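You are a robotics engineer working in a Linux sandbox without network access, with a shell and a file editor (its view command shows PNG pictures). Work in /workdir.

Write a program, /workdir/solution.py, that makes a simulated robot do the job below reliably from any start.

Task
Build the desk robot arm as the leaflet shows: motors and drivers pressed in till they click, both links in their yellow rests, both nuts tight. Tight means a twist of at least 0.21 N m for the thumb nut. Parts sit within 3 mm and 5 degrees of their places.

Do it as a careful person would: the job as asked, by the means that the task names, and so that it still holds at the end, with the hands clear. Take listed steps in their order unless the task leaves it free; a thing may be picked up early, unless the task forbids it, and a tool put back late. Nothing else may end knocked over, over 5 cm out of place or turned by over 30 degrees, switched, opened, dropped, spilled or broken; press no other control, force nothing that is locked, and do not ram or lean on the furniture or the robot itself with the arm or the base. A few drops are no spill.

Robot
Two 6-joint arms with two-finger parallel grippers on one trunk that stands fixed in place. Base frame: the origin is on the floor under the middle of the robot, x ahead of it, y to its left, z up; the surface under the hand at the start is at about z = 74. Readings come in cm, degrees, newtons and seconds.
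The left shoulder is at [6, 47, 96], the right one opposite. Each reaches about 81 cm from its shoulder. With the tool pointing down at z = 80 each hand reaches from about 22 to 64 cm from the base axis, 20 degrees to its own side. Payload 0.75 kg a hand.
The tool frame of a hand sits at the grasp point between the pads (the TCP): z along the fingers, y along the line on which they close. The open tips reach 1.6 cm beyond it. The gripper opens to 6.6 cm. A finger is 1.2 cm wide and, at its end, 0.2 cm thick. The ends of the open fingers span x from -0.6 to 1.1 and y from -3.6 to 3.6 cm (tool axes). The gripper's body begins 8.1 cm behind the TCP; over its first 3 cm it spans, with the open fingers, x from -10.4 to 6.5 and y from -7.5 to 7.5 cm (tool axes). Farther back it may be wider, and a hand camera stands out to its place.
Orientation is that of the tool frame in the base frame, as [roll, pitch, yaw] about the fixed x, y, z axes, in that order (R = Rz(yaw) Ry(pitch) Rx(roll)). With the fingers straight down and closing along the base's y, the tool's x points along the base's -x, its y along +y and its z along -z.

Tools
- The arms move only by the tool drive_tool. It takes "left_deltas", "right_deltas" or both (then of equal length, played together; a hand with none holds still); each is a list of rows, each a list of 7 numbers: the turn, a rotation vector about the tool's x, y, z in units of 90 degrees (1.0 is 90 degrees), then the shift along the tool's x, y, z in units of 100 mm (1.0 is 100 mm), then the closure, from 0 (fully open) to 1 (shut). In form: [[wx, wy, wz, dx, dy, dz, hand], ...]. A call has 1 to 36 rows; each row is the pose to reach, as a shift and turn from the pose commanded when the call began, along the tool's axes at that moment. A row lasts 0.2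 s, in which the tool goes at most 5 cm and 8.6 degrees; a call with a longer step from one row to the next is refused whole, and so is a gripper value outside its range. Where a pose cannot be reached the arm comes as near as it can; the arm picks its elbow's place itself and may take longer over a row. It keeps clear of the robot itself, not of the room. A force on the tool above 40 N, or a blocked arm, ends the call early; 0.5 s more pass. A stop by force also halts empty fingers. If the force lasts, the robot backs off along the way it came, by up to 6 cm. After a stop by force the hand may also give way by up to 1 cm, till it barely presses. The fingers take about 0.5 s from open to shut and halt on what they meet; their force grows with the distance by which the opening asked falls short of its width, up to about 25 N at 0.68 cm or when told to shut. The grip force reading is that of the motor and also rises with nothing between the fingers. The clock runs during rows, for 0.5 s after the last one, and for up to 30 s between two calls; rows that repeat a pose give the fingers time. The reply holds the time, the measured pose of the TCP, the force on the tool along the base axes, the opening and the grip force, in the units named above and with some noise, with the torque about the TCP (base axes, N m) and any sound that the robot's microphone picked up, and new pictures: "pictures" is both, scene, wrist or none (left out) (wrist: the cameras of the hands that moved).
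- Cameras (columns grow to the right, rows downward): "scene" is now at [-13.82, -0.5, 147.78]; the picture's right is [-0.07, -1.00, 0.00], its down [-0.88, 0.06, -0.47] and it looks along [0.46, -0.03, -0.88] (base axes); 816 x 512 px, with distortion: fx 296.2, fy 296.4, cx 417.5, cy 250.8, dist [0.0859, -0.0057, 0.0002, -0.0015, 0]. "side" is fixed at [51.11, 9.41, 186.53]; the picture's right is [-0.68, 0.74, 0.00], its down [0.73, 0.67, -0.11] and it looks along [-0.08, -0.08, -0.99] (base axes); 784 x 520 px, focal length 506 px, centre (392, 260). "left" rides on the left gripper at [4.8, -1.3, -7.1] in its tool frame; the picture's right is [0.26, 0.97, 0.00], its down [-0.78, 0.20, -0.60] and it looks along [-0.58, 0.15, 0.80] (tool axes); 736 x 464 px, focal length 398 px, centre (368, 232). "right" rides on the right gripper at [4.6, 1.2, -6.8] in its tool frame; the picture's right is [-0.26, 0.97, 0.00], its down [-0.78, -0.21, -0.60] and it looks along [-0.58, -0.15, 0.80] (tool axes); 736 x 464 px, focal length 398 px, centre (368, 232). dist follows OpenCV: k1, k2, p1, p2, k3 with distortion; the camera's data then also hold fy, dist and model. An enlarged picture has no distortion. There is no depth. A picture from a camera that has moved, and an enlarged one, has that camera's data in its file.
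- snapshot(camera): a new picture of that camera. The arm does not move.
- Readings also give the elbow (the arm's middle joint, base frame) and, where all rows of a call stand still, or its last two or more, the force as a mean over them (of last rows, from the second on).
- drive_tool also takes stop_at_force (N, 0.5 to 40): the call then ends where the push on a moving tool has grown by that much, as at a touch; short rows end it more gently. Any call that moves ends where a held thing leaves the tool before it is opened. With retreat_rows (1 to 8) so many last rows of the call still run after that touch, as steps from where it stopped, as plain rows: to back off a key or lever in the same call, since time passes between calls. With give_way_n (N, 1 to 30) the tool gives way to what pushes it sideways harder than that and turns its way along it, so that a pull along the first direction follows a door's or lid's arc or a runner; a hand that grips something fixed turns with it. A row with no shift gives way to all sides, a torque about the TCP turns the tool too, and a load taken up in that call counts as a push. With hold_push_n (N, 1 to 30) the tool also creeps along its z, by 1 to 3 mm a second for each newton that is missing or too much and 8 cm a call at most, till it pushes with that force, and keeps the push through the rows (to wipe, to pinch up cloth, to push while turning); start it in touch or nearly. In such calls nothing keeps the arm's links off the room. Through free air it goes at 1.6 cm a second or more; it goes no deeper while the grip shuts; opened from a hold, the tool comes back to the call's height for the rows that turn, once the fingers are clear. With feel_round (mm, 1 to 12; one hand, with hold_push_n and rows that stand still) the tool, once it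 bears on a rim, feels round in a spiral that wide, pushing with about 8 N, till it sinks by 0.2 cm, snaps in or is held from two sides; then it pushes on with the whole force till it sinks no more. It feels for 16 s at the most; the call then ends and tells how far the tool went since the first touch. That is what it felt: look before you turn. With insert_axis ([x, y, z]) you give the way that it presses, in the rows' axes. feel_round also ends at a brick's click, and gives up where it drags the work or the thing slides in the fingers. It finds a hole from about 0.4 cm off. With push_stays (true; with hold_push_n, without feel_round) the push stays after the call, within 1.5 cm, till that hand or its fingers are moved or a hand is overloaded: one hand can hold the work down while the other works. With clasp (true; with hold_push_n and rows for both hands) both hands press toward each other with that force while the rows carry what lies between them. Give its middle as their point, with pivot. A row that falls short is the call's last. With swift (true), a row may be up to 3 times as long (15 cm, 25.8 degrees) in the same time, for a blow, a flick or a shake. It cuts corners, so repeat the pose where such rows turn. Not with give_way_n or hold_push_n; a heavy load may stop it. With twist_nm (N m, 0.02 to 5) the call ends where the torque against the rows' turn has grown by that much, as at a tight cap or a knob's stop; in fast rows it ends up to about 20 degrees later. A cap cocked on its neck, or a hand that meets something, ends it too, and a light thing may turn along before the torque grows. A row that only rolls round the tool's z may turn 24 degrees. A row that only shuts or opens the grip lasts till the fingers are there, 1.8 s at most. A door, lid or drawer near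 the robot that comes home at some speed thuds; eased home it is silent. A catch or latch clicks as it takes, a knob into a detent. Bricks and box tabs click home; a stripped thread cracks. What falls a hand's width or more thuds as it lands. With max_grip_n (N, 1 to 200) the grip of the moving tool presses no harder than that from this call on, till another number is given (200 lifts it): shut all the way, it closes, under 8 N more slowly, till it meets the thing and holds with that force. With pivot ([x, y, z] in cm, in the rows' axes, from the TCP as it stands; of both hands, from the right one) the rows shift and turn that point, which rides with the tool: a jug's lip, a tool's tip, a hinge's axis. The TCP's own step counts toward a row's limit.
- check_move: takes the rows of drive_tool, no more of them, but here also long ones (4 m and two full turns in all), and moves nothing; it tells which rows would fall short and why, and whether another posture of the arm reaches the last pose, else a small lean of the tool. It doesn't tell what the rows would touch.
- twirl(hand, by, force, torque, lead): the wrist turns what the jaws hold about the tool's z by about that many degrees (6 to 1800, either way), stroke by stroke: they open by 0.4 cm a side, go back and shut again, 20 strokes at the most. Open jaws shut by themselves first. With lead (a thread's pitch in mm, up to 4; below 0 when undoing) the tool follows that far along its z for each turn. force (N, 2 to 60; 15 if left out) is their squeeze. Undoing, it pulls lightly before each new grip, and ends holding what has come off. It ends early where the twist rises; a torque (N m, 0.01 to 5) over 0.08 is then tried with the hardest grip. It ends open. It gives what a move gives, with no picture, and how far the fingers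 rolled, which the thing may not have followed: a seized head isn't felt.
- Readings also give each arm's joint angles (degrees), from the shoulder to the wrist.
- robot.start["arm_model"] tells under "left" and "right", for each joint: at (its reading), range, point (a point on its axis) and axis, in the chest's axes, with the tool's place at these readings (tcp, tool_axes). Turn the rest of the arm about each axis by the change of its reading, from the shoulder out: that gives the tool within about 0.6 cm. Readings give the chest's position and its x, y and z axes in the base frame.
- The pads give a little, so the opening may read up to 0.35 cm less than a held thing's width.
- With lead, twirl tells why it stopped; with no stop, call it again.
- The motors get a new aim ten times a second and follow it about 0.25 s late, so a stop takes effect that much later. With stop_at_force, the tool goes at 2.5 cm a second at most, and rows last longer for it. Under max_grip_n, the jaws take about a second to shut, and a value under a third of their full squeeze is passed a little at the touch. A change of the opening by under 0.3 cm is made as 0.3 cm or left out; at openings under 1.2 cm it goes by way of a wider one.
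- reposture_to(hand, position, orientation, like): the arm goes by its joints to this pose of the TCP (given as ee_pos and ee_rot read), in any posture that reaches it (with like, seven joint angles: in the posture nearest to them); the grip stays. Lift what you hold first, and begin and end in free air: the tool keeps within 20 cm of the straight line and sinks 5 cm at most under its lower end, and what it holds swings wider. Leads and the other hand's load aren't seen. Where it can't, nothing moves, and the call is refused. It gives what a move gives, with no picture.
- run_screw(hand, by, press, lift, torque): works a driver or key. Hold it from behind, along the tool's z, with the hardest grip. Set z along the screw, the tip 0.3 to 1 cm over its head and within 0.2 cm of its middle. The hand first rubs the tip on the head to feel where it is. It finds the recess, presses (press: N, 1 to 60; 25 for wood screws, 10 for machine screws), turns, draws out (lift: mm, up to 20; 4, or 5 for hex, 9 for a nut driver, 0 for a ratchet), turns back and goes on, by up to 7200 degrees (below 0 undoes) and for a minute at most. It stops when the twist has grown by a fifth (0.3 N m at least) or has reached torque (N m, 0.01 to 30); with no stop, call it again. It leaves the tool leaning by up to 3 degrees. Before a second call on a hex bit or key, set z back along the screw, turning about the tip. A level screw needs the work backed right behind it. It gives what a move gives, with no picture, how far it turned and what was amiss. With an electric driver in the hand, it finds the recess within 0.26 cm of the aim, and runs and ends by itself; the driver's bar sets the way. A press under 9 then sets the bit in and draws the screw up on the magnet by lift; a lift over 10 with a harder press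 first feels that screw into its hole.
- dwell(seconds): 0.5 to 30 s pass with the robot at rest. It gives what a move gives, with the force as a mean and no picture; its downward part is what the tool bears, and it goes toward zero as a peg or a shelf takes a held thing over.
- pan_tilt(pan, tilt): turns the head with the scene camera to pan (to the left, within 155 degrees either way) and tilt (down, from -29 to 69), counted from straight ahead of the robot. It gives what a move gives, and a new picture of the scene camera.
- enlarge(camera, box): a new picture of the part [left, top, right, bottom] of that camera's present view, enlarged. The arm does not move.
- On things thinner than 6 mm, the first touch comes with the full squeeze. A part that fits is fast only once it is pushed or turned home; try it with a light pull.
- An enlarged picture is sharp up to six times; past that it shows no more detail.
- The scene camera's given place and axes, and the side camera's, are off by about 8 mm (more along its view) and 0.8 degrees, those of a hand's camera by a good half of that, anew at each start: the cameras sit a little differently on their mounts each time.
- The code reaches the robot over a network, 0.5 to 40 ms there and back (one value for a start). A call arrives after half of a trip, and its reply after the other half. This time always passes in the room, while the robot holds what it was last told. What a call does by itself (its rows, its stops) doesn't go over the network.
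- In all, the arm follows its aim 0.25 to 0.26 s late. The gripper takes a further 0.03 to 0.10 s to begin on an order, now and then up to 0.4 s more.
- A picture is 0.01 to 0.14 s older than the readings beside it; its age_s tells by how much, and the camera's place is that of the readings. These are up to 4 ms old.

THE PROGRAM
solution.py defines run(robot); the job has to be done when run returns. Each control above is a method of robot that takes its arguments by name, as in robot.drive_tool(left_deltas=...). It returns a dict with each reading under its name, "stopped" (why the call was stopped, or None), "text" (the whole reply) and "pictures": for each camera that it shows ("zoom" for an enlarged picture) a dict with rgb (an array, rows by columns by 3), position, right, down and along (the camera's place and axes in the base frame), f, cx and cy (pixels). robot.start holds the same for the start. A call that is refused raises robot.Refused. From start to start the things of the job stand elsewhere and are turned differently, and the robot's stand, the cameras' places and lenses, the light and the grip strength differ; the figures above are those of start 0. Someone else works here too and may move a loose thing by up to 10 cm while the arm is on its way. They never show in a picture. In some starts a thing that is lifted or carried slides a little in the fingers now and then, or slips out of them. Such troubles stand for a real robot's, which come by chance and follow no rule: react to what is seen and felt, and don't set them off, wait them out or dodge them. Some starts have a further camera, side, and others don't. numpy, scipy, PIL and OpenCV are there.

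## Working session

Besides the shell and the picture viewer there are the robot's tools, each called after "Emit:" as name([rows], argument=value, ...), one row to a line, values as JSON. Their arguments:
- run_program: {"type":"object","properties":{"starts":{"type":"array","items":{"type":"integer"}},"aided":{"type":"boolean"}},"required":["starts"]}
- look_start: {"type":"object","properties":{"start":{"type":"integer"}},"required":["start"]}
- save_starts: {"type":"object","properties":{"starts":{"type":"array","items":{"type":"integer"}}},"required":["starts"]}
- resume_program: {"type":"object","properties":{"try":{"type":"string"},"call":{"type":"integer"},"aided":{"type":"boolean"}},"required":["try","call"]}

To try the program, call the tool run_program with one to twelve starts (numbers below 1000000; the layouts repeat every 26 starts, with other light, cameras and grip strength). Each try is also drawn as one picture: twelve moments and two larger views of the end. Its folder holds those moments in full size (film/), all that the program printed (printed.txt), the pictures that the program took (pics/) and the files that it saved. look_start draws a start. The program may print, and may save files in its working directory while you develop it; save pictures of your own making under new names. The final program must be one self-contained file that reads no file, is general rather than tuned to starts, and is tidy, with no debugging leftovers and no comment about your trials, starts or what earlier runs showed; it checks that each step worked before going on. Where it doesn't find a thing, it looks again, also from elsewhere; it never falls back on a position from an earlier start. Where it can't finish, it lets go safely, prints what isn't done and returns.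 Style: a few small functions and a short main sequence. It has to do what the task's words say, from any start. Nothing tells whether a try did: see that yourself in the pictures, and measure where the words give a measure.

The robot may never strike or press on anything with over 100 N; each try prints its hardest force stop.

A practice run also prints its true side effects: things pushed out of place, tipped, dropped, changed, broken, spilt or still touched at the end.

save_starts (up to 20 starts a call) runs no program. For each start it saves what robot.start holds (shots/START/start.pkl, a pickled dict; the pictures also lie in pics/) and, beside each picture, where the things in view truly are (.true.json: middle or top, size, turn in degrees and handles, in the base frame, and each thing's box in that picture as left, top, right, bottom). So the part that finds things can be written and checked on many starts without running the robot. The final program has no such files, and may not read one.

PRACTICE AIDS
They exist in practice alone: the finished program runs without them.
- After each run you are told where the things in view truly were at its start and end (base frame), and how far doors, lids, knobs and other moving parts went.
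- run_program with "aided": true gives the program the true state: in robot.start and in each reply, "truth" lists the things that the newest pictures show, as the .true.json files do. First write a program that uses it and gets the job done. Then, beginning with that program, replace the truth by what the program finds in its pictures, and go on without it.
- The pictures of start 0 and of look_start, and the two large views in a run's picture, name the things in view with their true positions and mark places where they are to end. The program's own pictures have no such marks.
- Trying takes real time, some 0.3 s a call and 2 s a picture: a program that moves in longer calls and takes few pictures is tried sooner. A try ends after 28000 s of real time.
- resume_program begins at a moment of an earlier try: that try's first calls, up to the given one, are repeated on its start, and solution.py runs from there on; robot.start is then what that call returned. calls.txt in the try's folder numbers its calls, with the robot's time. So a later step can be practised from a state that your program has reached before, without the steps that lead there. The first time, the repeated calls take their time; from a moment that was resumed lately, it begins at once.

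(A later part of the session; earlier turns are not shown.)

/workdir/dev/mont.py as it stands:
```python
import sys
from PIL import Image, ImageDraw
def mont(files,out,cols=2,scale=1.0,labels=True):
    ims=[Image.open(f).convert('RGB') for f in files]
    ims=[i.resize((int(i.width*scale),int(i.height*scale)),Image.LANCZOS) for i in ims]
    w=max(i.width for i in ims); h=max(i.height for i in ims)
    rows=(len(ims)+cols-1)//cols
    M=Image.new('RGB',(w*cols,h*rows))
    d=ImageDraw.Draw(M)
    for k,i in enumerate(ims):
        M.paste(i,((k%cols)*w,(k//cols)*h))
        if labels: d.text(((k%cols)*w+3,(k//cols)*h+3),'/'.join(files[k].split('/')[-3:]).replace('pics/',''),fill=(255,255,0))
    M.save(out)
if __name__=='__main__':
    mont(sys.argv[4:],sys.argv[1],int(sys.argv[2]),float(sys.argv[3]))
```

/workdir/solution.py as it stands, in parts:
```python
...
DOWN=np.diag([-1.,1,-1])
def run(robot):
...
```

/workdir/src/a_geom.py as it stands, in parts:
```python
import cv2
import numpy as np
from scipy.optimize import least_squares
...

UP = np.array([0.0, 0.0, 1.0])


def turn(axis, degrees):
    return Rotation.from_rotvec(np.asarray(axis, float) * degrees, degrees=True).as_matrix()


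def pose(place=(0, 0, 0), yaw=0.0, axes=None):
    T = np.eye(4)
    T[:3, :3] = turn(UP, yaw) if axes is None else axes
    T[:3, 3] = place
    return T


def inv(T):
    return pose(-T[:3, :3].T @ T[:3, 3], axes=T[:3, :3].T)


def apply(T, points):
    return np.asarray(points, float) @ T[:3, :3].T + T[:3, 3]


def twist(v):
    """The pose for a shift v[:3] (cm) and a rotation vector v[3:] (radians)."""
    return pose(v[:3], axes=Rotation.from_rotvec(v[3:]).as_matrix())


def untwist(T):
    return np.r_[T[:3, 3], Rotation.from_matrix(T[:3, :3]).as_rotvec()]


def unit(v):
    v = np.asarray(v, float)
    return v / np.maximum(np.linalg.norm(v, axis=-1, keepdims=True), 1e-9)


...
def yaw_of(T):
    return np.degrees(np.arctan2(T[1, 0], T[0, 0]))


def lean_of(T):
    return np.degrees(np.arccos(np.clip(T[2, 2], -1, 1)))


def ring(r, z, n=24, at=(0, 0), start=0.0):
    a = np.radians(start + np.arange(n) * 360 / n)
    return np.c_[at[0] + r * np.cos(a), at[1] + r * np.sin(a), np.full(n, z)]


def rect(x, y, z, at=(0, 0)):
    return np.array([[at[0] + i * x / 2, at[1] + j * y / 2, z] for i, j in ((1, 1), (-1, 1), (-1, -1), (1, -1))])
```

```bash
cd /workdir; python3 - <<'E'
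import pickle,numpy as np
np.set_printoptions(precision=3,suppress=True,linewidth=200)
for s in (0,7):
  st=pickle.load(open(f'shots/{s}/start.pkl','rb'))
  for side in('left','right'):
    am=st['arm_model'][side]
    for k,v in am.items(): print(side,k,v)
print([k for k in st if k!='pictures']); print({k:(v if k!='rgb' else v.shape) for k,v in st['pictures']['scene'].items()})
E
```

```text
left at [50.28, 7.85, 0.0, 80.84, 0.0, 92.0, 50.22]
left range [[-175.0, 175.0], [-104.0, 70.0], [0.0, 0.0], [2.0, 178.0], [-175.0, 175.0], [-105.0, 126.0], [-175.0, 175.0]]
left point [[6.0, 47.0, -4.8], [6.0, 47.0, 0.0], [6.0, 47.0, 0.0], [12.39, 39.31, 28.91], [25.16, 23.93, 29.36], [31.55, 16.24, 29.59], [31.47, 16.34, 19.12]]
left axis [[0.0, 0.0, -1.0], [0.7692, 0.639, 0.0], [0.0, 0.0, 0.0], [0.7692, 0.639, 0.0], [-0.6388, 0.769, -0.023], [0.7692, 0.639, -0.0001], [0.0077, -0.0092, 0.9999]]
left slides [False, False, False, False, False, False, False]
left tcp [31.41, 16.42, 9.62]
left tool_axes [[-1.0, 0.0003, 0.0069], [0.0004, 1.0, 0.0092], [-0.0069, 0.0092, -0.9999]]
right at [51.98, 17.13, 0.0, 72.45, 0.03, 91.16, 51.88]
right range [[-175.0, 175.0], [-104.0, 70.0], [0.0, 0.0], [2.0, 178.0], [-175.0, 175.0], [-105.0, 126.0], [-175.0, 175.0]]
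right point [[6.0, -47.0, -4.81], [6.0, -47.0, 0.0], [6.0, -47.0, 0.0], [14.95, -35.55, 26.91], [27.27, -19.8, 27.06], [33.43, -11.92, 27.13], [33.34, -12.02, 16.66]]
right axis [[0.0, 0.0, 1.0], [-0.7878, 0.6159, 0.0], [0.0, 0.0, 0.0], [-0.7878, 0.6159, 0.0], [0.6159, 0.7878, 0.0072], [-0.7878, 0.6159, 0.0006], [-0.0085, -0.0099, -0.9999]]
right slides [False, False, False, False, False, False, False]
right tcp [33.26, -12.12, 7.16]
right tool_axes [[-1.0, -0.001, 0.0077], [-0.0011, 1.0, -0.0099], [-0.0077, -0.0099, -0.9999]]
left at [52.59, 20.61, 0.0, 76.36, 0.04, 83.85, 52.55]
left range [[-175.0, 175.0], [-104.0, 70.0], [0.0, 0.0], [2.0, 178.0], [-175.0, 175.0], [-105.0, 126.0], [-175.0, 175.0]]
left point [[6.0, 47.0, -4.8], [6.0, 47.0, 0.0], [6.0, 47.0, 0.0], [15.8, 34.18, 25.98], [27.86, 18.42, 23.56], [33.89, 10.53, 22.34], [33.8, 10.65, 11.87]]
left axis [[0.0, 0.0, -1.0], [0.7943, 0.6076, 0.0], [0.0, 0.0, 0.0], [0.7943, 0.6076, 0.0], [-0.6031, 0.7884, 0.1213], [0.7942, 0.6076, -0.0008], [0.0092, -0.0108, 0.9999]]
left slides [False, False, False, False, False, False, False]
left tcp [33.72, 10.75, 2.37]
left tool_axes [[-1.0, -0.0003, 0.0084], [-0.0002, 0.9999, 0.0108], [-0.0084, 0.0108, -0.9999]]
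right at [52.11, 17.76, 0.0, 72.12, 0.02, 90.8, 52.05]
right range [[-175.0, 175.0], [-104.0, 70.0], [0.0, 0.0], [2.0, 178.0], [-175.0, 175.0], [-105.0, 126.0], [-175.0, 175.0]]
right point [[6.0, -47.0, -4.81], [6.0, -47.0, 0.0], [6.0, -47.0, 0.0], [15.1, -35.3, 26.75], [27.39, -19.52, 26.79], [33.53, -11.63, 26.81], [33.45, -11.72, 16.34]]
right axis [[0.0, 0.0, 1.0], [-0.7892, 0.6142, 0.0], [0.0, 0.0, 0.0], [-0.7892, 0.6142, 0.0], [0.6142, 0.7892, 0.002], [-0.7892, 0.6142, 0.0003], [-0.0076, -0.0093, -0.9999]]
right slides [False, False, False, False, False, False, False]
right tcp [33.38, -11.81, 6.84]
right tool_axes [[-1.0, -0.0002, 0.0069], [-0.0002, 1.0, -0.0093], [-0.0068, -0.0093, -0.9999]]
['stopped', 'text', 't', 'left_ee_pos', 'left_ee_rot', 'left_wrist_force', 'left_moment', 'left_opening', 'left_grip_force', 'left_joint angles', 'left_elbow', 'right_ee_pos', 'right_ee_rot', 'right_wrist_force', 'right_moment', 'right_opening', 'right_grip_force', 'right_joint angles', 'right_elbow', 'chest position', 'chest axes', 'head pan, tilt', 'arm_model']
{'position': array([-12.3 ,  -0.03, 149.45]), 'right': array([-0.004, -1.   ,  0.   ]), 'down': array([-0.763,  0.003, -0.646]), 'along': array([ 0.646, -0.003, -0.763]), 'f': 328.8, 'cx': 417.5, 'cy': 250.8, 'fy': 328.9, 'dist': array([ 0.086, -0.006,  0.   , -0.002,  0.   ]), 'model': 'radial', 'age_s': 0.048, 'rgb': (512, 816, 3)}
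```

```bash
cd /workdir; python3 - <<'E'
import sys; sys.path.insert(0,'dev')
from mont import mont
mont([f'shots/{s}/pics/000_scene.png' for s in (1,2,3,5,8,12,14,17,21,22,24,25)],'/tmp/m.png',3,0.62)
E
ls shots/1/pics; python3 -c "
import pickle
par,v=pickle.load(open('/workdir/dev/base_views.pkl','rb')); print({k:round(x,3) for k,x in par.items()})"
```

```text
000_left.json
000_left.png
000_left.true.json
000_right.json
000_right.png
000_right.true.json
000_scene.json
000_scene.png
000_scene.true.json
000_side.json
000_side.png
000_side.true.json
{'L': 30, 'W': 14, 'h': np.float64(1.482), 'pr': np.float64(0.605), 'gx': np.float64(1.378), 'gy': np.float64(-4.597), 'gl': np.float64(9.513), 'gw': np.float64(3.962), 'gh': np.float64(1.559), 'px': np.float64(-8.489), 'py': np.float64(-2.994), 'pedr': np.float64(1.835), 'pedh': np.float64(3.917), 'postr': np.float64(0.489), 'posth': np.float64(8.08), 'tipr': np.float64(0.298), 'tiph': 9.4, 'mx': np.float64(-12.113), 'my': np.float64(-2.998), 'mo': np.float64(3.499), 'mh': np.float64(1.979), 'mi': np.float64(2.959), 'mih': np.float64(1.729), 'd1': np.float64(-1.21), 'd2': np.float64(3.973), 'dy': np.float64(-4.596), 'dl': np.float64(2.28), 'dw': np.float64(2.874), 'dh': np.float64(2.232), 'di': np.float64(0.299), 'rx': np.float64(11.361), 'ry': np.float64(-2.507), 'ro': np.float64(1.749), 'ri': np.float64(1.327), 'rh': np.float64(1.831), 'r1x': np.float64(0.879), 'r1y': np.float64(2.289), 'r1a': np.float64(3.012), 'r1z': np.float64(4.852), 'r2x': np.float64(8.368), 'r2y': np.float64(-0.88), 'r2a': np.float64(-2.994), 'r2z': np.float64(8.38), 'rw': np.float64(1.202), 'rl': np.float64(4.392), 'rt': np.float64(0.545), 'lip': np.float64(0.862), 'rin': np.float64(3.7), 'lipw': 0.15}
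```

View /tmp/m.png

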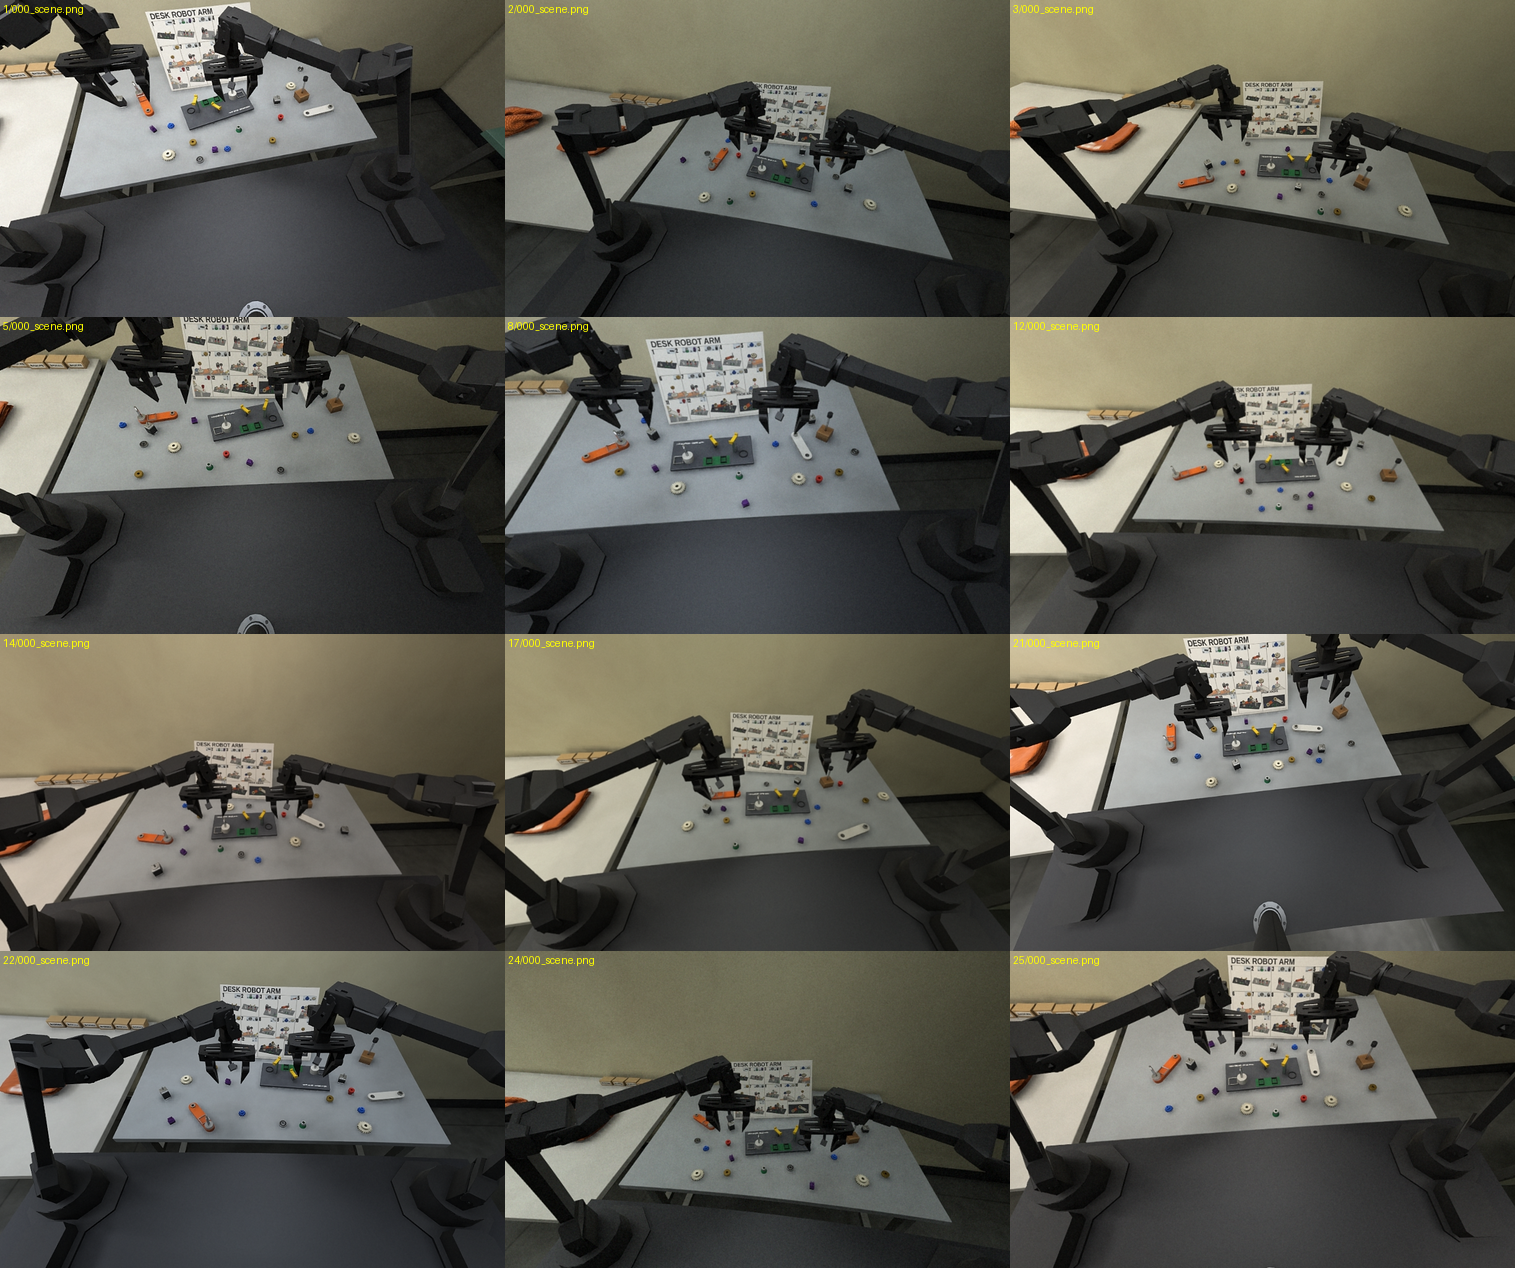

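```bash
cd /workdir
mkdir -p exp; cat > src/b_edges.py <<'E'
# ---------------------------------------------------------------- fitting shapes to pictures

class Shape:
    """Edges to look for in a picture, and the convex lumps that hide them and take up room."""

    def __init__(self):
        self.edges = np.zeros((0, 7))
        self.lumps = []
        self.faces = []

    def add(self, points, tangents, radius=0.0):
        self.edges = np.r_[self.edges, np.c_[points, tangents, np.broadcast_to(radius, len(points))]]

    def line(self, a, b, n, radius=0.0):
        """A straight edge or, with a radius, one outline of a rod about that line."""
        a, b = np.array(a, float), np.array(b, float)
        along = (np.arange(n)[:, None] + 0.8) / (n + 0.6)
        self.add(a + along * (b - a), np.tile(unit(b - a), (n, 1)), radius)

    def loop(self, corners, step, radius=0.0):
        for a, b in zip(corners, np.roll(corners, -1, 0)):
            self.line(a, b, int(np.ceil(np.linalg.norm(b - a) / step)), radius)

    def circle(self, r, z, n, at=(0, 0)):
        self.add(ring(r, z, n, at), ring(1, 0, n, start=90))

    def sides(self, r, low, high, n, at=(0, 0)):
        self.line((*at, low), (*at, high), n, r)
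        self.line((*at, high), (*at, low), n, r)

    def lump(self, *corners):
        corners = np.vstack(corners)
        self.lumps.append(corners)
        self.faces.append(np.unique(ConvexHull(corners).equations.round(5), axis=0))

    def drum(self, r, low, high, at=(0, 0), top=None):
        self.lump(ring(r, low, 24, at), ring(top or r, high, 24, at))

    def join(self, other, T, edges=True):
        if edges:
            self.add(apply(T, other.edges[:, :3]), other.edges[:, 3:6] @ T[:3, :3].T, other.edges[:, 6])
        self.lumps += [apply(T, lump) for lump in other.lumps]
        self.faces += [faces @ inv(T) for faces in other.faces]
        return self

    def hides(self, eye, points, slack=0.03):
        hidden = np.zeros(len(points), bool)
        for faces in self.faces:
            near = faces[:, :3] @ eye + faces[:, 3] + slack
            far = points @ faces[:, :3].T + faces[:, 3] + slack
            cut = near / (near - far + 1e-12)
            enter = np.where((near > 0) & (far <= 0), cut, 0).max(1)
            leave = np.where((near <= 0) & (far > 0), cut, 1).min(1)
            hidden |= (enter < leave) & ~((near > 0) & (far > 0)).any(1)
        return hidden


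def sample(image, pixels):
    grid = (pixels.reshape(len(pixels), -1, 2) - 0.5).astype(np.float32)
    values = cv2.remap(image, grid[..., 0], grid[..., 1], cv2.INTER_LINEAR, borderMode=cv2.BORDER_REPLICATE)
    return values.reshape(*pixels.shape[:-1], -1)


def camera_pose(picture):
    axes = np.array([picture["right"], picture["down"], picture["along"]], float).T
    return pose(picture["position"], axes=Rotation.from_matrix(axes).as_matrix())


class View:
    """A picture with the pose of its camera and a mask of the pixels that are not to be used."""

    def __init__(self, picture, camera):
        self.rgb = np.asarray(picture["rgb"], np.float32)
        self.smooth = cv2.GaussianBlur(self.rgb, (0, 0), 0.7)
        self.focal = float(picture["f"])
        self.centre = np.array([picture["cx"], picture["cy"]], float)
        self.camera = camera
        self.mask = np.zeros(self.rgb.shape[:2], np.uint8)
        self.fields = {}

    def project(self, points):
        local = apply(inv(self.camera), points)
        return self.centre + self.focal * local[..., :2] / np.maximum(local[..., 2:], 0.3)

    def cover(self, shape, T, margin=4):
        for lump in shape.lumps:
            hull = cv2.convexHull(self.project(apply(T, lump)).round().astype(np.int32))
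            cv2.fillConvexPoly(self.mask, hull, 1)
            cv2.polylines(self.mask, [hull], True, 1, 2 * margin)

    def shows(self, pixels):
        size = np.array(self.mask.shape[::-1])
        column, row = np.moveaxis(np.clip(pixels, 0, size - 1).astype(int), -1, 0)
        return ((pixels > 3) & (pixels < size - 3)).all(-1) & (self.mask[row, column] == 0)

    def outline(self, shape, T):
        """The edge points that should show: in the shape's frame, as pixels, and their normals there."""
        eye = apply(inv(T), self.camera[:3, 3])
        points, tangents, radius = np.split(shape.edges, [3, 6], 1)
        sight = np.cross(np.cross(tangents, points - eye), tangents)
        sine = np.clip(radius / np.linalg.norm(sight, axis=1, keepdims=True), -1, 1)
        points = points + radius * (np.sqrt(1 - sine ** 2) * np.cross(unit(sight), tangents) - sine * unit(sight))
        pixels = self.project(apply(T, points))
        keep = self.shows(pixels)
        keep[keep] = ~shape.hides(eye, points[keep])
        points, pixels = points[keep], pixels[keep]
        along = unit(self.project(apply(T, points + 1e-3 * tangents[keep])) - pixels)
        return points, pixels, along[:, ::-1] * [-1, 1]

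    def field(self, blur):
        """How strongly, and in which direction, an edge runs near each pixel."""
        if blur not in self.fields:
            image = cv2.GaussianBlur(self.rgb, (0, 0), 1.0)
            x, y = cv2.Sobel(image, -1, 1, 0) / 8, cv2.Sobel(image, -1, 0, 1) / 8
            field = np.dstack([(x * x - y * y).mean(2), 2 * (x * y).mean(2)])
            field /= (x * x + y * y).mean(2)[..., None] + 16
            self.fields[blur] = cv2.GaussianBlur(field * (self.mask == 0)[..., None], (0, 0), blur)
        return self.fields[blur]

    def nearest_edges(self, pixels, normals, reach):
        """How far along each normal the likeliest edge lies, and whether there is one."""
        steps = np.arange(-reach - 1, reach + 1.01, 0.5)
        across = (normals[:, ::-1] * [1, -1])[:, None, None] * np.array([[-1.2], [0], [1.2]])
        profile = sample(self.smooth, (pixels[:, None] + steps[:, None] * normals[:, None])[:, :, None] + across).mean(2)
        slope = np.linalg.norm(profile[:, 2:] - profile[:, :-2], axis=2) / np.sqrt(3)
        before, peak, after, steps = slope[:, :-2], slope[:, 1:-1], slope[:, 2:], steps[2:-2]
        score = ((peak > before) & (peak >= after) & (peak > 2.5)) * np.sqrt(peak) * np.exp(-1.4 * (steps / reach) ** 2)
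        best = np.arange(len(pixels)), score.argmax(1)
        bend = np.minimum(before[best] - 2 * peak[best] + after[best], -1e-6)
        return steps[best[1]] + 0.25 * (before[best] - after[best]) / bend, score[best] > 0


def slide(view, shape, T, reach, blur=1.5, step=2):
    """The score and pose after the shift across the picture that lays the shape best on its edges."""
    points, pixels, normals = view.outline(shape, T)
    if len(points) < 12:
        return 0.0, T
    steps = np.arange(-(reach // step), reach // step + 1) * step
    shifts = np.stack(np.meshgrid(steps, steps), -1).reshape(-1, 2)
    doubled = np.c_[normals[:, 0] ** 2 - normals[:, 1] ** 2, 2 * normals[:, 0] * normals[:, 1]]
    scores = np.einsum("psk,pk->s", sample(view.field(blur), pixels[:, None] + shifts), doubled) / (len(points) + 12)
    depth = apply(inv(view.camera) @ T, points)[:, 2].mean()
    return scores.max(), pose(view.camera[:3, :2] @ shifts[scores.argmax()] * depth / view.focal) @ T


Fit = namedtuple("Fit", "pose share count information")


def refine(views, shape, T, spread, prior=None, reaches=(8, 6, 4, 3, 2, 2)):
    """Fit the pose to the edges. It may differ from prior by about spread (cm and degrees, own axes)."""
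    prior = T if prior is None else prior
    stiffness = np.diag(1 / (np.array(spread) * [1, 1, 1, RAD, RAD, RAD]) ** 2)
    for reach in reaches:
        rows, misses, count = [np.zeros((0, 6))], [np.zeros(0)], 0
        for view in views:
            points, pixels, normals = view.outline(shape, T)
            if len(points):
                offsets, found = view.nearest_edges(pixels, normals, reach)
                seen = inv(view.camera) @ T
                local = apply(seen, points)
                pull = np.c_[normals, -(normals * local[:, :2]).sum(1) / local[:, 2]] * view.focal / local[:, 2:] @ seen[:3, :3]
                rows.append(np.c_[pull, np.cross(points, pull)][found])
                misses.append(offsets[found])
                count += len(points)
        rows, misses = np.vstack(rows), np.concatenate(misses)
        step, drift = np.zeros(6), untwist(inv(prior) @ T)
        for _ in range(6):
            weighted = rows.T / (1 + (4 * (misses - rows @ step) / reach) ** 2) ** 1.5
            step = np.linalg.solve(weighted @ rows + stiffness, weighted @ misses - stiffness @ drift)
        T = T @ twist(step)
    return Fit(T, (abs(misses - rows @ step) < 1).sum() / max(count, 12), count, weighted @ rows + stiffness)
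E
python3 - <<'E'
s=open('/workdir/src/a_geom.py').read()
s=s.replace("import cv2\n","from collections import namedtuple\n\nimport cv2\n",1).replace("UP = np.array([0.0, 0.0, 1.0])\n","RAD = np.pi / 180\nX, Y, UP = np.eye(3)\nDOWN = np.diag([-1.0, 1.0, -1.0])\nTABLE = 74.0\n")
s=s.replace('''    return Rotation.from_rotvec(np.asarray(axis, float) * degrees, degrees=True).as_matrix()''','''    return cv2.Rodrigues(np.asarray(axis, float) * degrees * RAD)[0]''')
s=s.replace("axes=Rotation.from_rotvec(v[3:]).as_matrix())","axes=cv2.Rodrigues(np.array(v[3:], float))[0])")
open('/workdir/src/a_geom.py','w').write(s)
E
cat > src/c_models.py <<'E'
# ---------------------------------------------------------------- the kit and the hand (cm)

def socket(x, y, low, high, wall):
    shape = Shape()
    for a, b in zip(rect(x, y, low), np.roll(rect(x, y, low), 1, 0)):
        outer = np.array([a, b])
        inner = outer - np.sign(outer) * [wall, wall, 0]
        shape.lump(outer, inner, outer + UP * (high - low), inner + UP * (high - low - 0.25))
    shape.loop(rect(x, y, high), 0.4)
    return shape


def rest(height):
    shape = Shape()
    shape.loop(rect(1.2, 4.39, -0.545), 0.45)
    shape.lump(rect(1.2, 4.39, -0.545), rect(1.2, 4.39, 0))
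    shape.lump(rect(1.0, 1.2, 1.5 - height), rect(1.0, 1.2, -0.545))
    for i in (-1, 1):
        shape.line((0.6 * i, -1.85, 0), (0.6 * i, 1.85, 0), 8)
        shape.line((-0.6, 2.195 * i, 0.86), (0.6, 2.195 * i, 0.86), 3)
        shape.lump(rect(1.2, 0.35, 0, (0, 2.02 * i)), rect(1.2, 0.15, 0.86, (0, 2.12 * i)))
        for j in (-1, 1):
            shape.line((0.6 * j, 2.195 * i, -0.545), (0.6 * j, 2.195 * i, 0.86), 3)
    return shape


def base_shape():
    shape, post, cup = Shape(), (-8.49, -3.0), (11.36, -2.5)
    shape.loop(rect(28.79, 12.79, 0.877), 0.7, 0.605)
    shape.lump(rect(30, 14, 0.1), rect(30, 14, 1.12), rect(29.27, 13.27, 1.48))
    shape.loop(rect(9.51, 3.96, 1.56, (1.38, -4.6)), 0.45)
    shape.circle(1.835, 3.92, 40, post)
    shape.circle(1.865, 1.48, 30, post)
    shape.sides(1.865, 1.48, 3.92, 6, post)
    shape.drum(1.835, 1.48, 3.92, post)
    shape.sides(0.49, 3.92, 8.08, 10, post)
    shape.drum(0.49, 3.92, 8.08, post)
    shape.drum(0.38, 8.08, 9.3, post)
    shape.circle(0.3, 9.4, 12, post)
    shape.join(socket(3.5, 3.5, 1.48, 1.98, 0.27), pose((-12.11, -3.0, 0)))
    shape.loop(rect(2.96, 2.96, 1.73, (-12.11, -3.0)), 0.4)
    for x in (-1.21, 3.97):
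        shape.join(socket(2.28, 2.87, 1.56, 2.23, 0.3), pose((x, -4.6, 0)))
        shape.loop(rect(2.28, 2.87, 1.56, (x, -4.6)), 0.45)
        shape.loop(rect(1.68, 2.27, 1.56, (x, -4.6)), 0.45)
    for r, z in ((1.75, 1.83), (1.75, 1.48), (1.33, 1.48)):
        shape.circle(r, z, 24, cup)
    outer, inner = ring(1.75, 1.48, 12, cup), ring(1.33, 1.48, 12, cup)
    for i in range(12):
        wall = np.array([outer[i], outer[i - 1], inner[i], inner[i - 1]])
        shape.lump(wall, wall + 0.35 * UP)
    shape.join(rest(4.85), pose((0.88, 2.29, 4.85), 30))
    return shape.join(rest(8.38), pose((8.37, -0.88, 8.38), -30))


def fingers(opening):
    """The two fingers in the tool frame."""
    shape = Shape()
    sections = ((1.62, 0.795, -0.205, 0, 0.165), (-2.5, 1.625, -1.695, 0.415, 1.985),
                (-3.4, 2.6, -2.1, 0.5, 2.45), (-6, 2.9, -3, 0.7, 2.7))
    for side in (1, -1):
        tip, middle, knee, root = (np.array([[x, side * (opening / 2 + y), z] for x, y in
                                             ((front, inner), (back, inner), (back, outer), (front, outer))])
                                   for z, front, back, inner, outer in sections)
        shape.line(tip[0], tip[1], 8)
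        shape.line(tip[0], tip[3], 2)
        shape.line(tip[1], middle[1], 16)
        shape.line(tip[3], middle[3], 16)
        shape.lump(tip, middle)
        shape.lump(middle, knee, root)
    return shape
E
cat > src/d_arm.py <<'E'
# ---------------------------------------------------------------- the arms

class Arm:
    """One arm. Its poses are true ones: the readings, corrected by the offsets that calibrate() finds."""

    PLAY = np.array([0.15, 1.1, 0.35, 0.12, 0.2, 0.13])

    def __init__(self, robot, side):
        self.robot, self.side = robot, side
        model = robot.start["arm_model"][side]
        shoulder, elbow, wrist, tcp = np.array([*(model["point"][i] for i in (1, 3, 5)), model["tcp"]])
        self.shoulder = shoulder + np.round(robot.start["chest position"], 1)
        self.upper, self.fore, self.hand = np.linalg.norm([elbow - shoulder, wrist - elbow, tcp - wrist], axis=1)
        bend = np.degrees(np.arccos((elbow - shoulder)[2] / self.upper)) - model["at"][1]
        self.limits = np.array(model["range"])[[0, 1, 3, 4, 5, 6]] + np.array([[0, bend, -bend, 0, 0, 0]]).T
        self.offsets, self.slack = np.zeros(6), np.zeros(6)
        self.closure, self.held = 0.0, None
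        self.read(robot.start)
        self.mount = inv(self.tool) @ camera_pose(robot.start["pictures"][side])

    def forward(self, q):
        plane = turn(UP, q[0])
        fore = plane @ turn(Y, q[1] + q[2])
        axes = fore @ turn(UP, q[3]) @ turn(Y, q[4]) @ turn(UP, q[5])
        upper = plane @ turn(Y, q[1])[:, 2]
        return pose(self.shoulder + self.upper * upper + self.fore * fore[:, 2] + self.hand * axes[:, 2], axes=axes)

    def inverse(self, T):
        x, y, z = T[:3, 3] - self.hand * T[:3, 2] - self.shoulder
        cosine = (x * x + y * y + z * z - self.upper ** 2 - self.fore ** 2) / (2 * self.upper * self.fore)
        waist, elbow = np.arctan2(y, x), np.arccos(np.clip(cosine, -1, 1))
        lift = np.arctan2(np.hypot(x, y), z) - np.arctan2(self.fore * np.sin(elbow), self.upper + self.fore * np.cos(elbow))
        R = (turn(UP, waist / RAD) @ turn(Y, (lift + elbow) / RAD)).T @ T[:3, :3]
        return np.degrees([waist, lift, elbow, np.arctan2(R[1, 2], R[0, 2]), np.arccos(R[2, 2]), np.arctan2(R[2, 1], -R[2, 0])])

    def leeway(self, T):
        """By how many degrees the joints stay clear of their ends and of a stretched elbow or wrist."""
        q = self.inverse(T) - self.offsets
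        return min(self.limits[1, 1] - q[1], q[2] - 14, q[2] + self.offsets[2] - 14, q[4] - 12,
                   self.limits[4, 1] - q[4], 120 - abs(q[3]), self.limits[5, 1] - 3 - abs(q[5]))

    def read(self, reply):
        self.reply = reply
        axes = Rotation.from_euler("xyz", reply[self.side + "_ee_rot"], degrees=True).as_matrix()
        self.joints = self.inverse(pose(reply[self.side + "_ee_pos"], axes=axes))
        self.tool = self.forward(self.joints + self.offsets)
        self.opening = reply[self.side + "_opening"]

    def rows(self, path):
        """The rows for these poses. Each joint is led by the lag that its friction gives it."""
        start = self.forward(self.joints + self.slack)
        before, rows = self.joints, []
        for T in path:
            q = self.inverse(T) - self.offsets
            self.slack = np.clip(self.slack + (q - before) * self.PLAY / 0.04, -self.PLAY, self.PLAY)
            step = untwist(inv(start) @ self.forward(q + self.slack))
            rows.append([*map(float, step[3:] / (90 * RAD)), *map(float, step[:3] / 10), self.closure])
            before = q
        return rows

    def drive(self, rows, **options):
        self.read(self.robot.drive_tool(**{self.side + "_deltas": rows}, pictures="none", **options))
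        return self.reply["stopped"]

    def line(self, a, b, pace):
        shift, spin = b[:3, 3] - a[:3, 3], Rotation.from_matrix(a[:3, :3].T @ b[:3, :3]).as_rotvec(degrees=True)
        n = int(max(np.linalg.norm(shift) / pace, np.linalg.norm(spin) / (2 * pace))) + 1
        return [pose(a[:3, 3] + shift * i / n, axes=a[:3, :3] @ turn(spin, i / n)) for i in range(1, n + 1)]

    def sweep(self, a, b, pace):
        """Poses from a to b along which the wrist goes straight and the hand turns as its joints allow."""
        p, q = self.inverse(a), self.inverse(b)
        wrists = [T[:3, 3] - self.hand * T[:3, 2] for T in (a, b)]
        leans = [Rotation.from_matrix((turn(UP, j[0]) @ DOWN).T @ T[:3, :3] @ turn(UP, -j[5])).as_rotvec() for T, j in ((a, p), (b, q))]
        for n in range(1, 200):
            path = []
            for k in np.arange(n + 1) / n:
                wrist = wrists[0] + k * (wrists[1] - wrists[0])
                waist = np.degrees(np.arctan2(*(wrist - self.shoulder)[1::-1]))
                axes = turn(UP, waist) @ DOWN @ turn(leans[0] + k * (leans[1] - leans[0]), 1 / RAD) @ turn(UP, p[5] + k * (q[5] - p[5]))
                path.append(pose(wrist + self.hand * axes[:, 2], axes=axes))
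            if all(len(self.line(u, v, pace)) == 1 for u, v in zip(path, path[1:])):
                return path[1:]

    def follow(self, path, **options):
        for first in range(0, len(path), 20):
            if self.drive(self.rows(path[first:first + 20]), **options):
                break
        return self.reply["stopped"]

    def move(self, goal, pace=2.0, **options):
        return self.follow(self.line(self.tool, goal, pace), **options)

    def miss(self, goal):
        error = untwist(inv(self.tool) @ goal)
        return np.linalg.norm(error[:3]) + 4 * np.linalg.norm(error[3:])

    def settle(self, goal, within=0.15):
        for _ in range(5):
            if self.miss(goal) < within:
                break
            self.move(goal, 0.7)

    def grip(self, opening, **options):
        self.closure = float(np.clip(1 - opening / 6.6, 0, 1))
        self.drive([[0, 0, 0, 0, 0, 0, self.closure]] * 2, **options)

    def look(self):
        """A new view of the hand's camera, with the fingers masked."""
        reply = self.robot.snapshot(camera=self.side)
        self.read(reply)
        view = View(reply["pictures"][self.side], self.tool @ self.mount)
        view.cover(fingers(self.opening), self.tool)
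        return view

    def find_mount(self, picture):
        """Correct the camera's place on the hand by where the fingers show."""
        shape, spread = fingers(self.opening), (0.5, 0.5, 0.5, 0.25, 0.25, 0.25)
        dark = View(dict(picture, rgb=np.clip(picture["rgb"], 40, 110)), np.eye(4))
        given = inv(self.mount)
        T = max((slide(dark, shape, pose(unit(given[:3, 3]) * d) @ given, 90, 3, 3) for d in np.arange(-2.1, 2.2, 0.3)),
                key=lambda found: found[0])[1]
        T = refine([dark], shape, T, spread, given, (8, 6, 4)).pose
        fit = refine([View(picture, np.eye(4))], shape, T, spread, given, (3, 2, 2))
        self.mount = inv(fit.pose)
        return fit
E
cat > dev/build.py <<'E'
import sys,glob
parts=[open(f).read().strip('\n') for f in sorted(glob.glob('/workdir/src/*.py'))]
if len(sys.argv)>1:
    parts=[p for p in parts if '\ndef run(robot)' not in p or len(sys.argv)>2]
    parts+=[open(f'/workdir/exp/{n}.py').read().strip('\n') for n in ['common']+sys.argv[1:2]]
open('/workdir/solution.py','w').write('\n\n\n'.join(parts)+'\n')
E
cat > dev/lib.py <<'E'
import glob,pickle,json,sys,os,time
for f in sorted(glob.glob('/workdir/src/*.py')): exec(compile(open(f).read(),f,'exec'))
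np.set_printoptions(precision=2,suppress=True,linewidth=200)
from PIL import Image
class Fake:
    def __init__(s,n): s.start=pickle.load(open(f'/workdir/shots/{n}/start.pkl','rb'))
def overlay(view,shape,T,k=3,crop=True,R=2,flip=True):
    pts,uv,n=view.outline(shape,T)
    I=cv2.resize(np.clip(view.rgb,0,255).astype(np.uint8),None,fx=k,fy=k,interpolation=cv2.INTER_CUBIC)
    if len(uv)==0: return I[:200,:200]
    off,f=view.nearest_edges(uv,n,R)
    for p,g in zip(uv,f&(abs(off)<1)): cv2.circle(I,(int(p[0]*k-.5),int(p[1]*k-.5)),1,(0,255,255) if g else (255,0,255),-1)
    if crop:
        m=8 if crop is True else crop
        a=np.maximum((uv.min(0)-m)*k,0).astype(int); b=((uv.max(0)+m)*k).astype(int); I=I[a[1]:b[1],a[0]:b[0]]
    return np.ascontiguousarray(I[::-1,::-1]) if flip else I
def tile(ims,cols=2,out='/tmp/m.png',size=None,labels=None):
    if size: ims=[cv2.resize(i,None,fx=min(size[0]/i.shape[1],size[1]/i.shape[0]),fy=min(size[0]/i.shape[1],size[1]/i.shape[0]),interpolation=cv2.INTER_AREA) for i in ims]
    w=max(i.shape[1] for i in ims); h=max(i.shape[0] for i in ims); M=np.zeros((h*((len(ims)+cols-1)//cols),w*cols,3),np.uint8)
    for k,i in enumerate(ims):
        M[k//cols*h:k//cols*h+i.shape[0],k%cols*w:k%cols*w+i.shape[1]]=i
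        if labels: cv2.putText(M,str(labels[k]),(k%cols*w+3,k//cols*h+14),0,0.45,(255,255,0),1)
    Image.fromarray(M).save(out)
E
cat > /tmp/t.py <<'E'
exec(open('/workdir/dev/lib.py').read())
for n in range(0,26,3):
    R=Fake(n)
    for s in('left','right'):
        a=Arm(R,s); m0=a.mount.copy(); t=time.time(); f=a.find_mount(R.start['pictures'][s])
        print(n,s,a.joints,np.array(R.start[s+'_joint angles']),a.upper.round(3),a.fore.round(3),a.hand.round(3),a.limits[1],(a.mount-m0)[:3,3],round(f.share,2),round(time.time()-t,2))
t=time.time(); p=a.sweep(a.tool,pose((40,-60,80),axes=turn(UP,100)@DOWN),3.5); print(len(p),time.time()-t); print(np.array(a.rows(p))[-3:])
E
python3 /tmp/t.py
```

```text
0 left [-50.27  19.11  69.58   0.01  91.95 -50.27] [50.3  7.8  0.  80.8  0.  92.  50.2] 30.59 29.997 19.971 [-92.77  81.23] [-0.37 -0.25 -0.13] 0.97 0.14
0 right [52.01 28.36 61.24 -0.06 91.11 51.9 ] [52.  17.1  0.  72.5  0.  91.2 51.9] 30.584 29.999 19.972 [-92.76  81.24] [ 0.79  0.66 -1.11] 1.0 0.12
3 left [-40.33  17.44  70.95   0.05  92.18 -40.33] [40.3  6.2  0.  82.1  0.  92.2 40.2] 30.581 30.002 19.971 [-92.77  81.23] [ 0.11  0.06 -0.68] 1.0 0.12
3 right [51.82 28.27 70.58  0.02 81.93 51.72] [51.9 17.   0.  81.8  0.  81.9 51.7] 30.585 29.999 19.972 [-92.77  81.23] [-0.61 -0.24  0.4 ] 0.99 0.12
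6 left [-50.97  23.07  63.53  -0.01  94.18 -50.87] [50.9 11.8  0.  74.8  0.1 94.2 50.8] 30.587 29.996 19.972 [-92.76  81.24] [-0.27  0.25  0.27] 0.97 0.14
6 right [51.66 26.75 64.04  0.16 89.97 51.65] [51.7 15.5  0.  75.2  0.2 90.  51.6] 30.59 29.996 19.972 [-92.78  81.22] [-1.61 -0.29  0.94] 1.0 0.12
9 left [-22.85  15.73  82.09  -0.05  82.81 -22.84] [22.8  4.5  0.  93.3  0.1 82.9 22.7] 30.585 30.001 19.971 [-92.77  81.23] [ 1.31 -0.03 -0.84] 1.0 0.12
9 right [55.04 43.51 40.1   0.03 97.39 54.94] [55.  32.3  0.  51.3  0.1 97.4 54.9] 30.581 30.002 19.973 [-92.77  81.23] [ 0.5  -0.09  0.41] 0.99 0.12
12 left [-51.68  26.93  59.41  -0.08  94.37 -51.68] [51.7 15.8  0.  70.5  0.1 94.4 51.6] 30.589 29.999 19.972 [-92.77  81.23] [ 0.46  0.33 -0.37] 1.0 0.13
12 right [52.23 29.35 58.06 -0.05 93.31 52.12] [52.2 18.1  0.  69.4  0.  93.2 52.1] 30.586 30.002 19.981 [-92.78  81.22] [ 0.26 -0.03 -0.53] 0.97 0.12
15 left [-39.59  14.57  73.26  -0.01  92.8  -39.49] [39.6  3.4  0.  84.4  0.  92.9 39.4] 30.581 30.003 19.981 [-92.78  81.22] [-0.51  0.22  0.37] 1.0 0.12
15 right [55.1  43.08 47.08  0.01 90.7  55.  ] [55.1 31.8  0.  58.4  0.  90.6 55. ] 30.588 29.994 19.982 [-92.77  81.23] [ 0.21 -0.94  0.25] 0.95 0.12
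18 left [-28.73  21.15  72.01  -0.03  87.51 -28.73] [28.7  9.9  0.  83.2  0.  87.5 28.7] 30.582 30.008 19.971 [-92.78  81.22] [ 0.29  0.87 -0.06] 0.99 0.13
18 right [54.28 39.21 49.08 -0.03 92.43 54.08] [54.3 28.   0.  60.3  0.  92.5 54.1] 30.585 30.005 19.972 [-92.78  81.22] [ 0.34  0.44 -0.28] 0.98 0.12
21 left [-52.18  29.87  68.17  -0.03  82.74 -52.08] [52.2 18.7  0.  79.3  0.  82.8 52. ] 30.579 30.005 19.972 [-92.78  81.22] [ 0.02 -0.36  0.28] 0.98 0.12
21 right [49.46 13.41 68.07 -0.03 99.02 49.46] [49.5  2.2  0.  79.3  0.  99.1 49.4] 30.589 30.0 19.981 [-92.77  81.23] [-1.19 -0.27  0.82] 0.97 0.12
24 left [-50.27  19.08  67.27  -0.06  94.35 -50.18] [50.3  7.9  0.  78.4  0.1 94.4 50.1] 30.59 29.999 19.972 [-92.78  81.22] [-0.45  0.01  0.58] 0.99 0.13
24 right [52.15 29.52 68.52  0.01 82.6  51.95] [52.1 18.3  0.  79.8  0.1 82.6 51.9] 30.587 29.997 19.981 [-92.77  81.23] [ 0.04 -0.25  0.25] 1.0 0.12
19 0.009466886520385742
[[-0.01 -0.   -0.99 -0.6  -4.31  1.74  0.  ]
 [-0.01 -0.   -1.05 -0.63 -4.56  1.84  0.  ]
 [-0.01 -0.01 -1.11 -0.66 -4.81  1.94  0.  ]]
```

```bash
cd /workdir; cat > src/e_calib.py <<'E'
FREE = (3, 3, 3, 6, 6, 6)


def upright(place, yaw=0.0, lean=0.0):
    """A tool pose whose camera looks toward yaw, with the fingers leaning that way from straight down."""
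    return pose(place, axes=turn(UP, yaw) @ turn(Y, -lean) @ DOWN)


def bearing_to(arm, place):
    return np.degrees(np.arctan2(place[1] - arm.shoulder[1], place[0] - arm.shoulder[0]))


def fit_arms(arms, sightings, base):
    """Find the joint offsets and camera mounts with which all sightings show one base lying on the table."""
    mounts = [arm.mount for arm in arms]

    def placed(x):
        return pose((*x[:2], TABLE), x[2])

    def misses(x):
        errors = [(x[:3] - [*base[:2, 3], yaw_of(base)]) / 10]
        for arm, mount, own in zip(arms, mounts, x[3:].reshape(-1, 12)):
            errors += [own[:6] / 3, own[6:9] / 0.03, own[9:] / 0.004]
            for _, joints, fit in (s for s in sightings if s[0] is arm):
                seen = inv(arm.forward(joints + own[:6]) @ mount @ twist(own[6:])) @ placed(x)
                doubt = 0.25 * np.linalg.inv(fit.information) + np.diag([0.03] * 3 + [0.0015] * 3) ** 2
                errors.append(np.linalg.solve(np.linalg.cholesky(doubt), untwist(inv(fit.pose) @ seen)))
        return np.concatenate(errors)

    guess = np.r_[base[:2, 3], yaw_of(base), np.concatenate([np.r_[arm.offsets, np.zeros(6)] for arm in arms])]
    result = least_squares(misses, guess, loss="soft_l1", f_scale=2, x_scale="jac")
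    for arm, own in zip(arms, result.x[3:].reshape(-1, 12)):
        arm.offsets = own[:6]
        arm.read(arm.reply)
    return placed(result.x), result.x[3:].reshape(-1, 12)[:, 6:], result.fun


def sight_base(view, shape, guess):
    starts = [slide(view, shape, pose(UP * lift) @ guess @ pose(yaw=yaw), 72, 2.5, 3)
              for yaw in (-8, -4, 0, 4, 8) for lift in (-1, 1)]
    starts.sort(key=lambda found: -found[0])
    fits = [refine([view], shape, T, FREE, reaches=(14, 10, 8, 6, 4, 3, 2, 2)) for _, T in starts[:4]]
    return max(fits, key=lambda fit: fit.share)


def calibrate(arms, base, park):
    shape, sightings = base_shape(), []
    for arm in arms:
        toward = bearing_to(arm, base[:3, 3])
        for roll, height, lean in ((0, 17, 0), (-55, 15, 0), (55, 15, 0), (0, 15, 22), (30, 24, -12), (-30, 24, 10)):
            goal = upright((0, 0, 0), toward + roll, lean)
            ray = (goal @ arm.mount)[:3, 2]
            eye = base[:3, 3] + ray * (height + 7) / ray[2]
            goal[:3, 3] = eye - (goal @ arm.mount)[:3, 3]
            while arm.leeway(goal) < 6:
                goal[:2, 3] += unit(arm.shoulder[:2] - goal[:2, 3])
            arm.follow(arm.sweep(arm.tool, goal, 3.2))
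            view = arm.look()
            fit = sight_base(view, shape, base)
            print(arm.side, round(fit.share, 2), fit.count, end="; ")
            if fit.share > 0.55 and fit.count > 150:
                sightings.append((arm, arm.joints, fit._replace(pose=inv(view.camera) @ fit.pose)))
                base, tweaks, errors = fit_arms(arms, sightings, base)
        park(arm)
    for arm, tweak in zip(arms, tweaks):
        arm.mount = arm.mount @ twist(tweak)
    print("\nrms", np.sqrt((errors ** 2).mean()).round(2), [arm.offsets.round(1) for arm in arms], tweaks.round(3))
    return base
E
cat > exp/common.py <<'E'
import pickle, time
np.set_printoptions(precision=2, suppress=True, linewidth=200)
def truth(reply, name):
    return [pose((*t['centre'][:2], t['foot_top_z'][0]), t['yaw'] or 0) for t in reply.get('truth', []) if t['name'] == name]
def park(arm):
    g = np.sign(arm.shoulder[1])
    up = arm.tool.copy(); up[2, 3] = max(up[2, 3], 96)
    if up[2,3] > arm.tool[2,3] + 1 and arm.leeway(up) > 0: arm.move(up, 3)
    arm.follow(arm.sweep(arm.tool, upright((30, 52 * g, 104), 12 * g), 3.2))
def setup(robot):
    arms = [Arm(robot, s) for s in ('left', 'right')]
    for a in arms:
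        a.find_mount(robot.start['pictures'][a.side]); park(a)
    base = truth(robot.start, 'arm base')[0]
    b = calibrate(arms, base, park)
    print('base', b[:3, 3], round(yaw_of(b), 2), 'truth', base[:3, 3], round(yaw_of(base), 1))
    return arms, b
def say(arm, tag=''):
    r = arm.reply; s = arm.side
    extra = [l for l in r['text'].split('\n') if not l.startswith(('left', 'right', 't:', 'chest', 'head', 'truth'))]
    print(tag, arm.tool[:3, 3], 'F', r[s + '_wrist_force'], 'o', r[s + '_opening'], r[s + '_grip_force'], '|'.join(extra)[:300])
E
cat > exp/drag.py <<'E'
def run(robot):
    arms, base = setup(robot)
    post = apply(base, (-8.49, -3.0, 3.9))
    arm = min(arms, key=lambda a: np.linalg.norm(post - a.shoulder)); yaw = bearing_to(arm, post)
    lean = next(l for l in range(0, 45, 3) if arm.leeway(upright(post + UP * 9, yaw, l)) > 2 and arm.leeway(upright(post, yaw, l)) > 2)
    print('lean', lean)
    G = upright(post + UP * 0.2, yaw, lean)
    arm.follow(arm.sweep(arm.tool, pose(UP * 12) @ G, 3.2)); arm.move(pose(UP * 2) @ G); arm.settle(G); say(arm, 'at')
    def meas(tag):
        v = arm.look(); f = sight_base(v, base_shape(), cur[0]); cur[0] = f.pose
        print(tag, 'base', f.pose[:3, 3], round(yaw_of(f.pose), 1), 'lean', round(lean_of(f.pose), 1), round(f.share, 2), f.count)
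    cur = [base]; meas('before')
    arm.grip(0); say(arm, 'grip'); meas('gripped')
    d = unit(base[:3, 0]) * -1
    for k in (1, 2, 4, 6):
        arm.move(pose(d * k) @ G, 0.5); say(arm, f'drag{k}'); meas('')
    for k in (1, 2, 4):
        arm.move(pose(d * 6 + UP * k) @ G, 0.5); say(arm, f'lift{k}'); meas('')
    arm.move(pose(d * 6) @ G, 0.5); arm.grip(6.6); arm.move(pose(d * 6 + UP * 12) @ G); meas('end'); park(arm)
E
python3 dev/build.py drag
```

```text
(no output)
```

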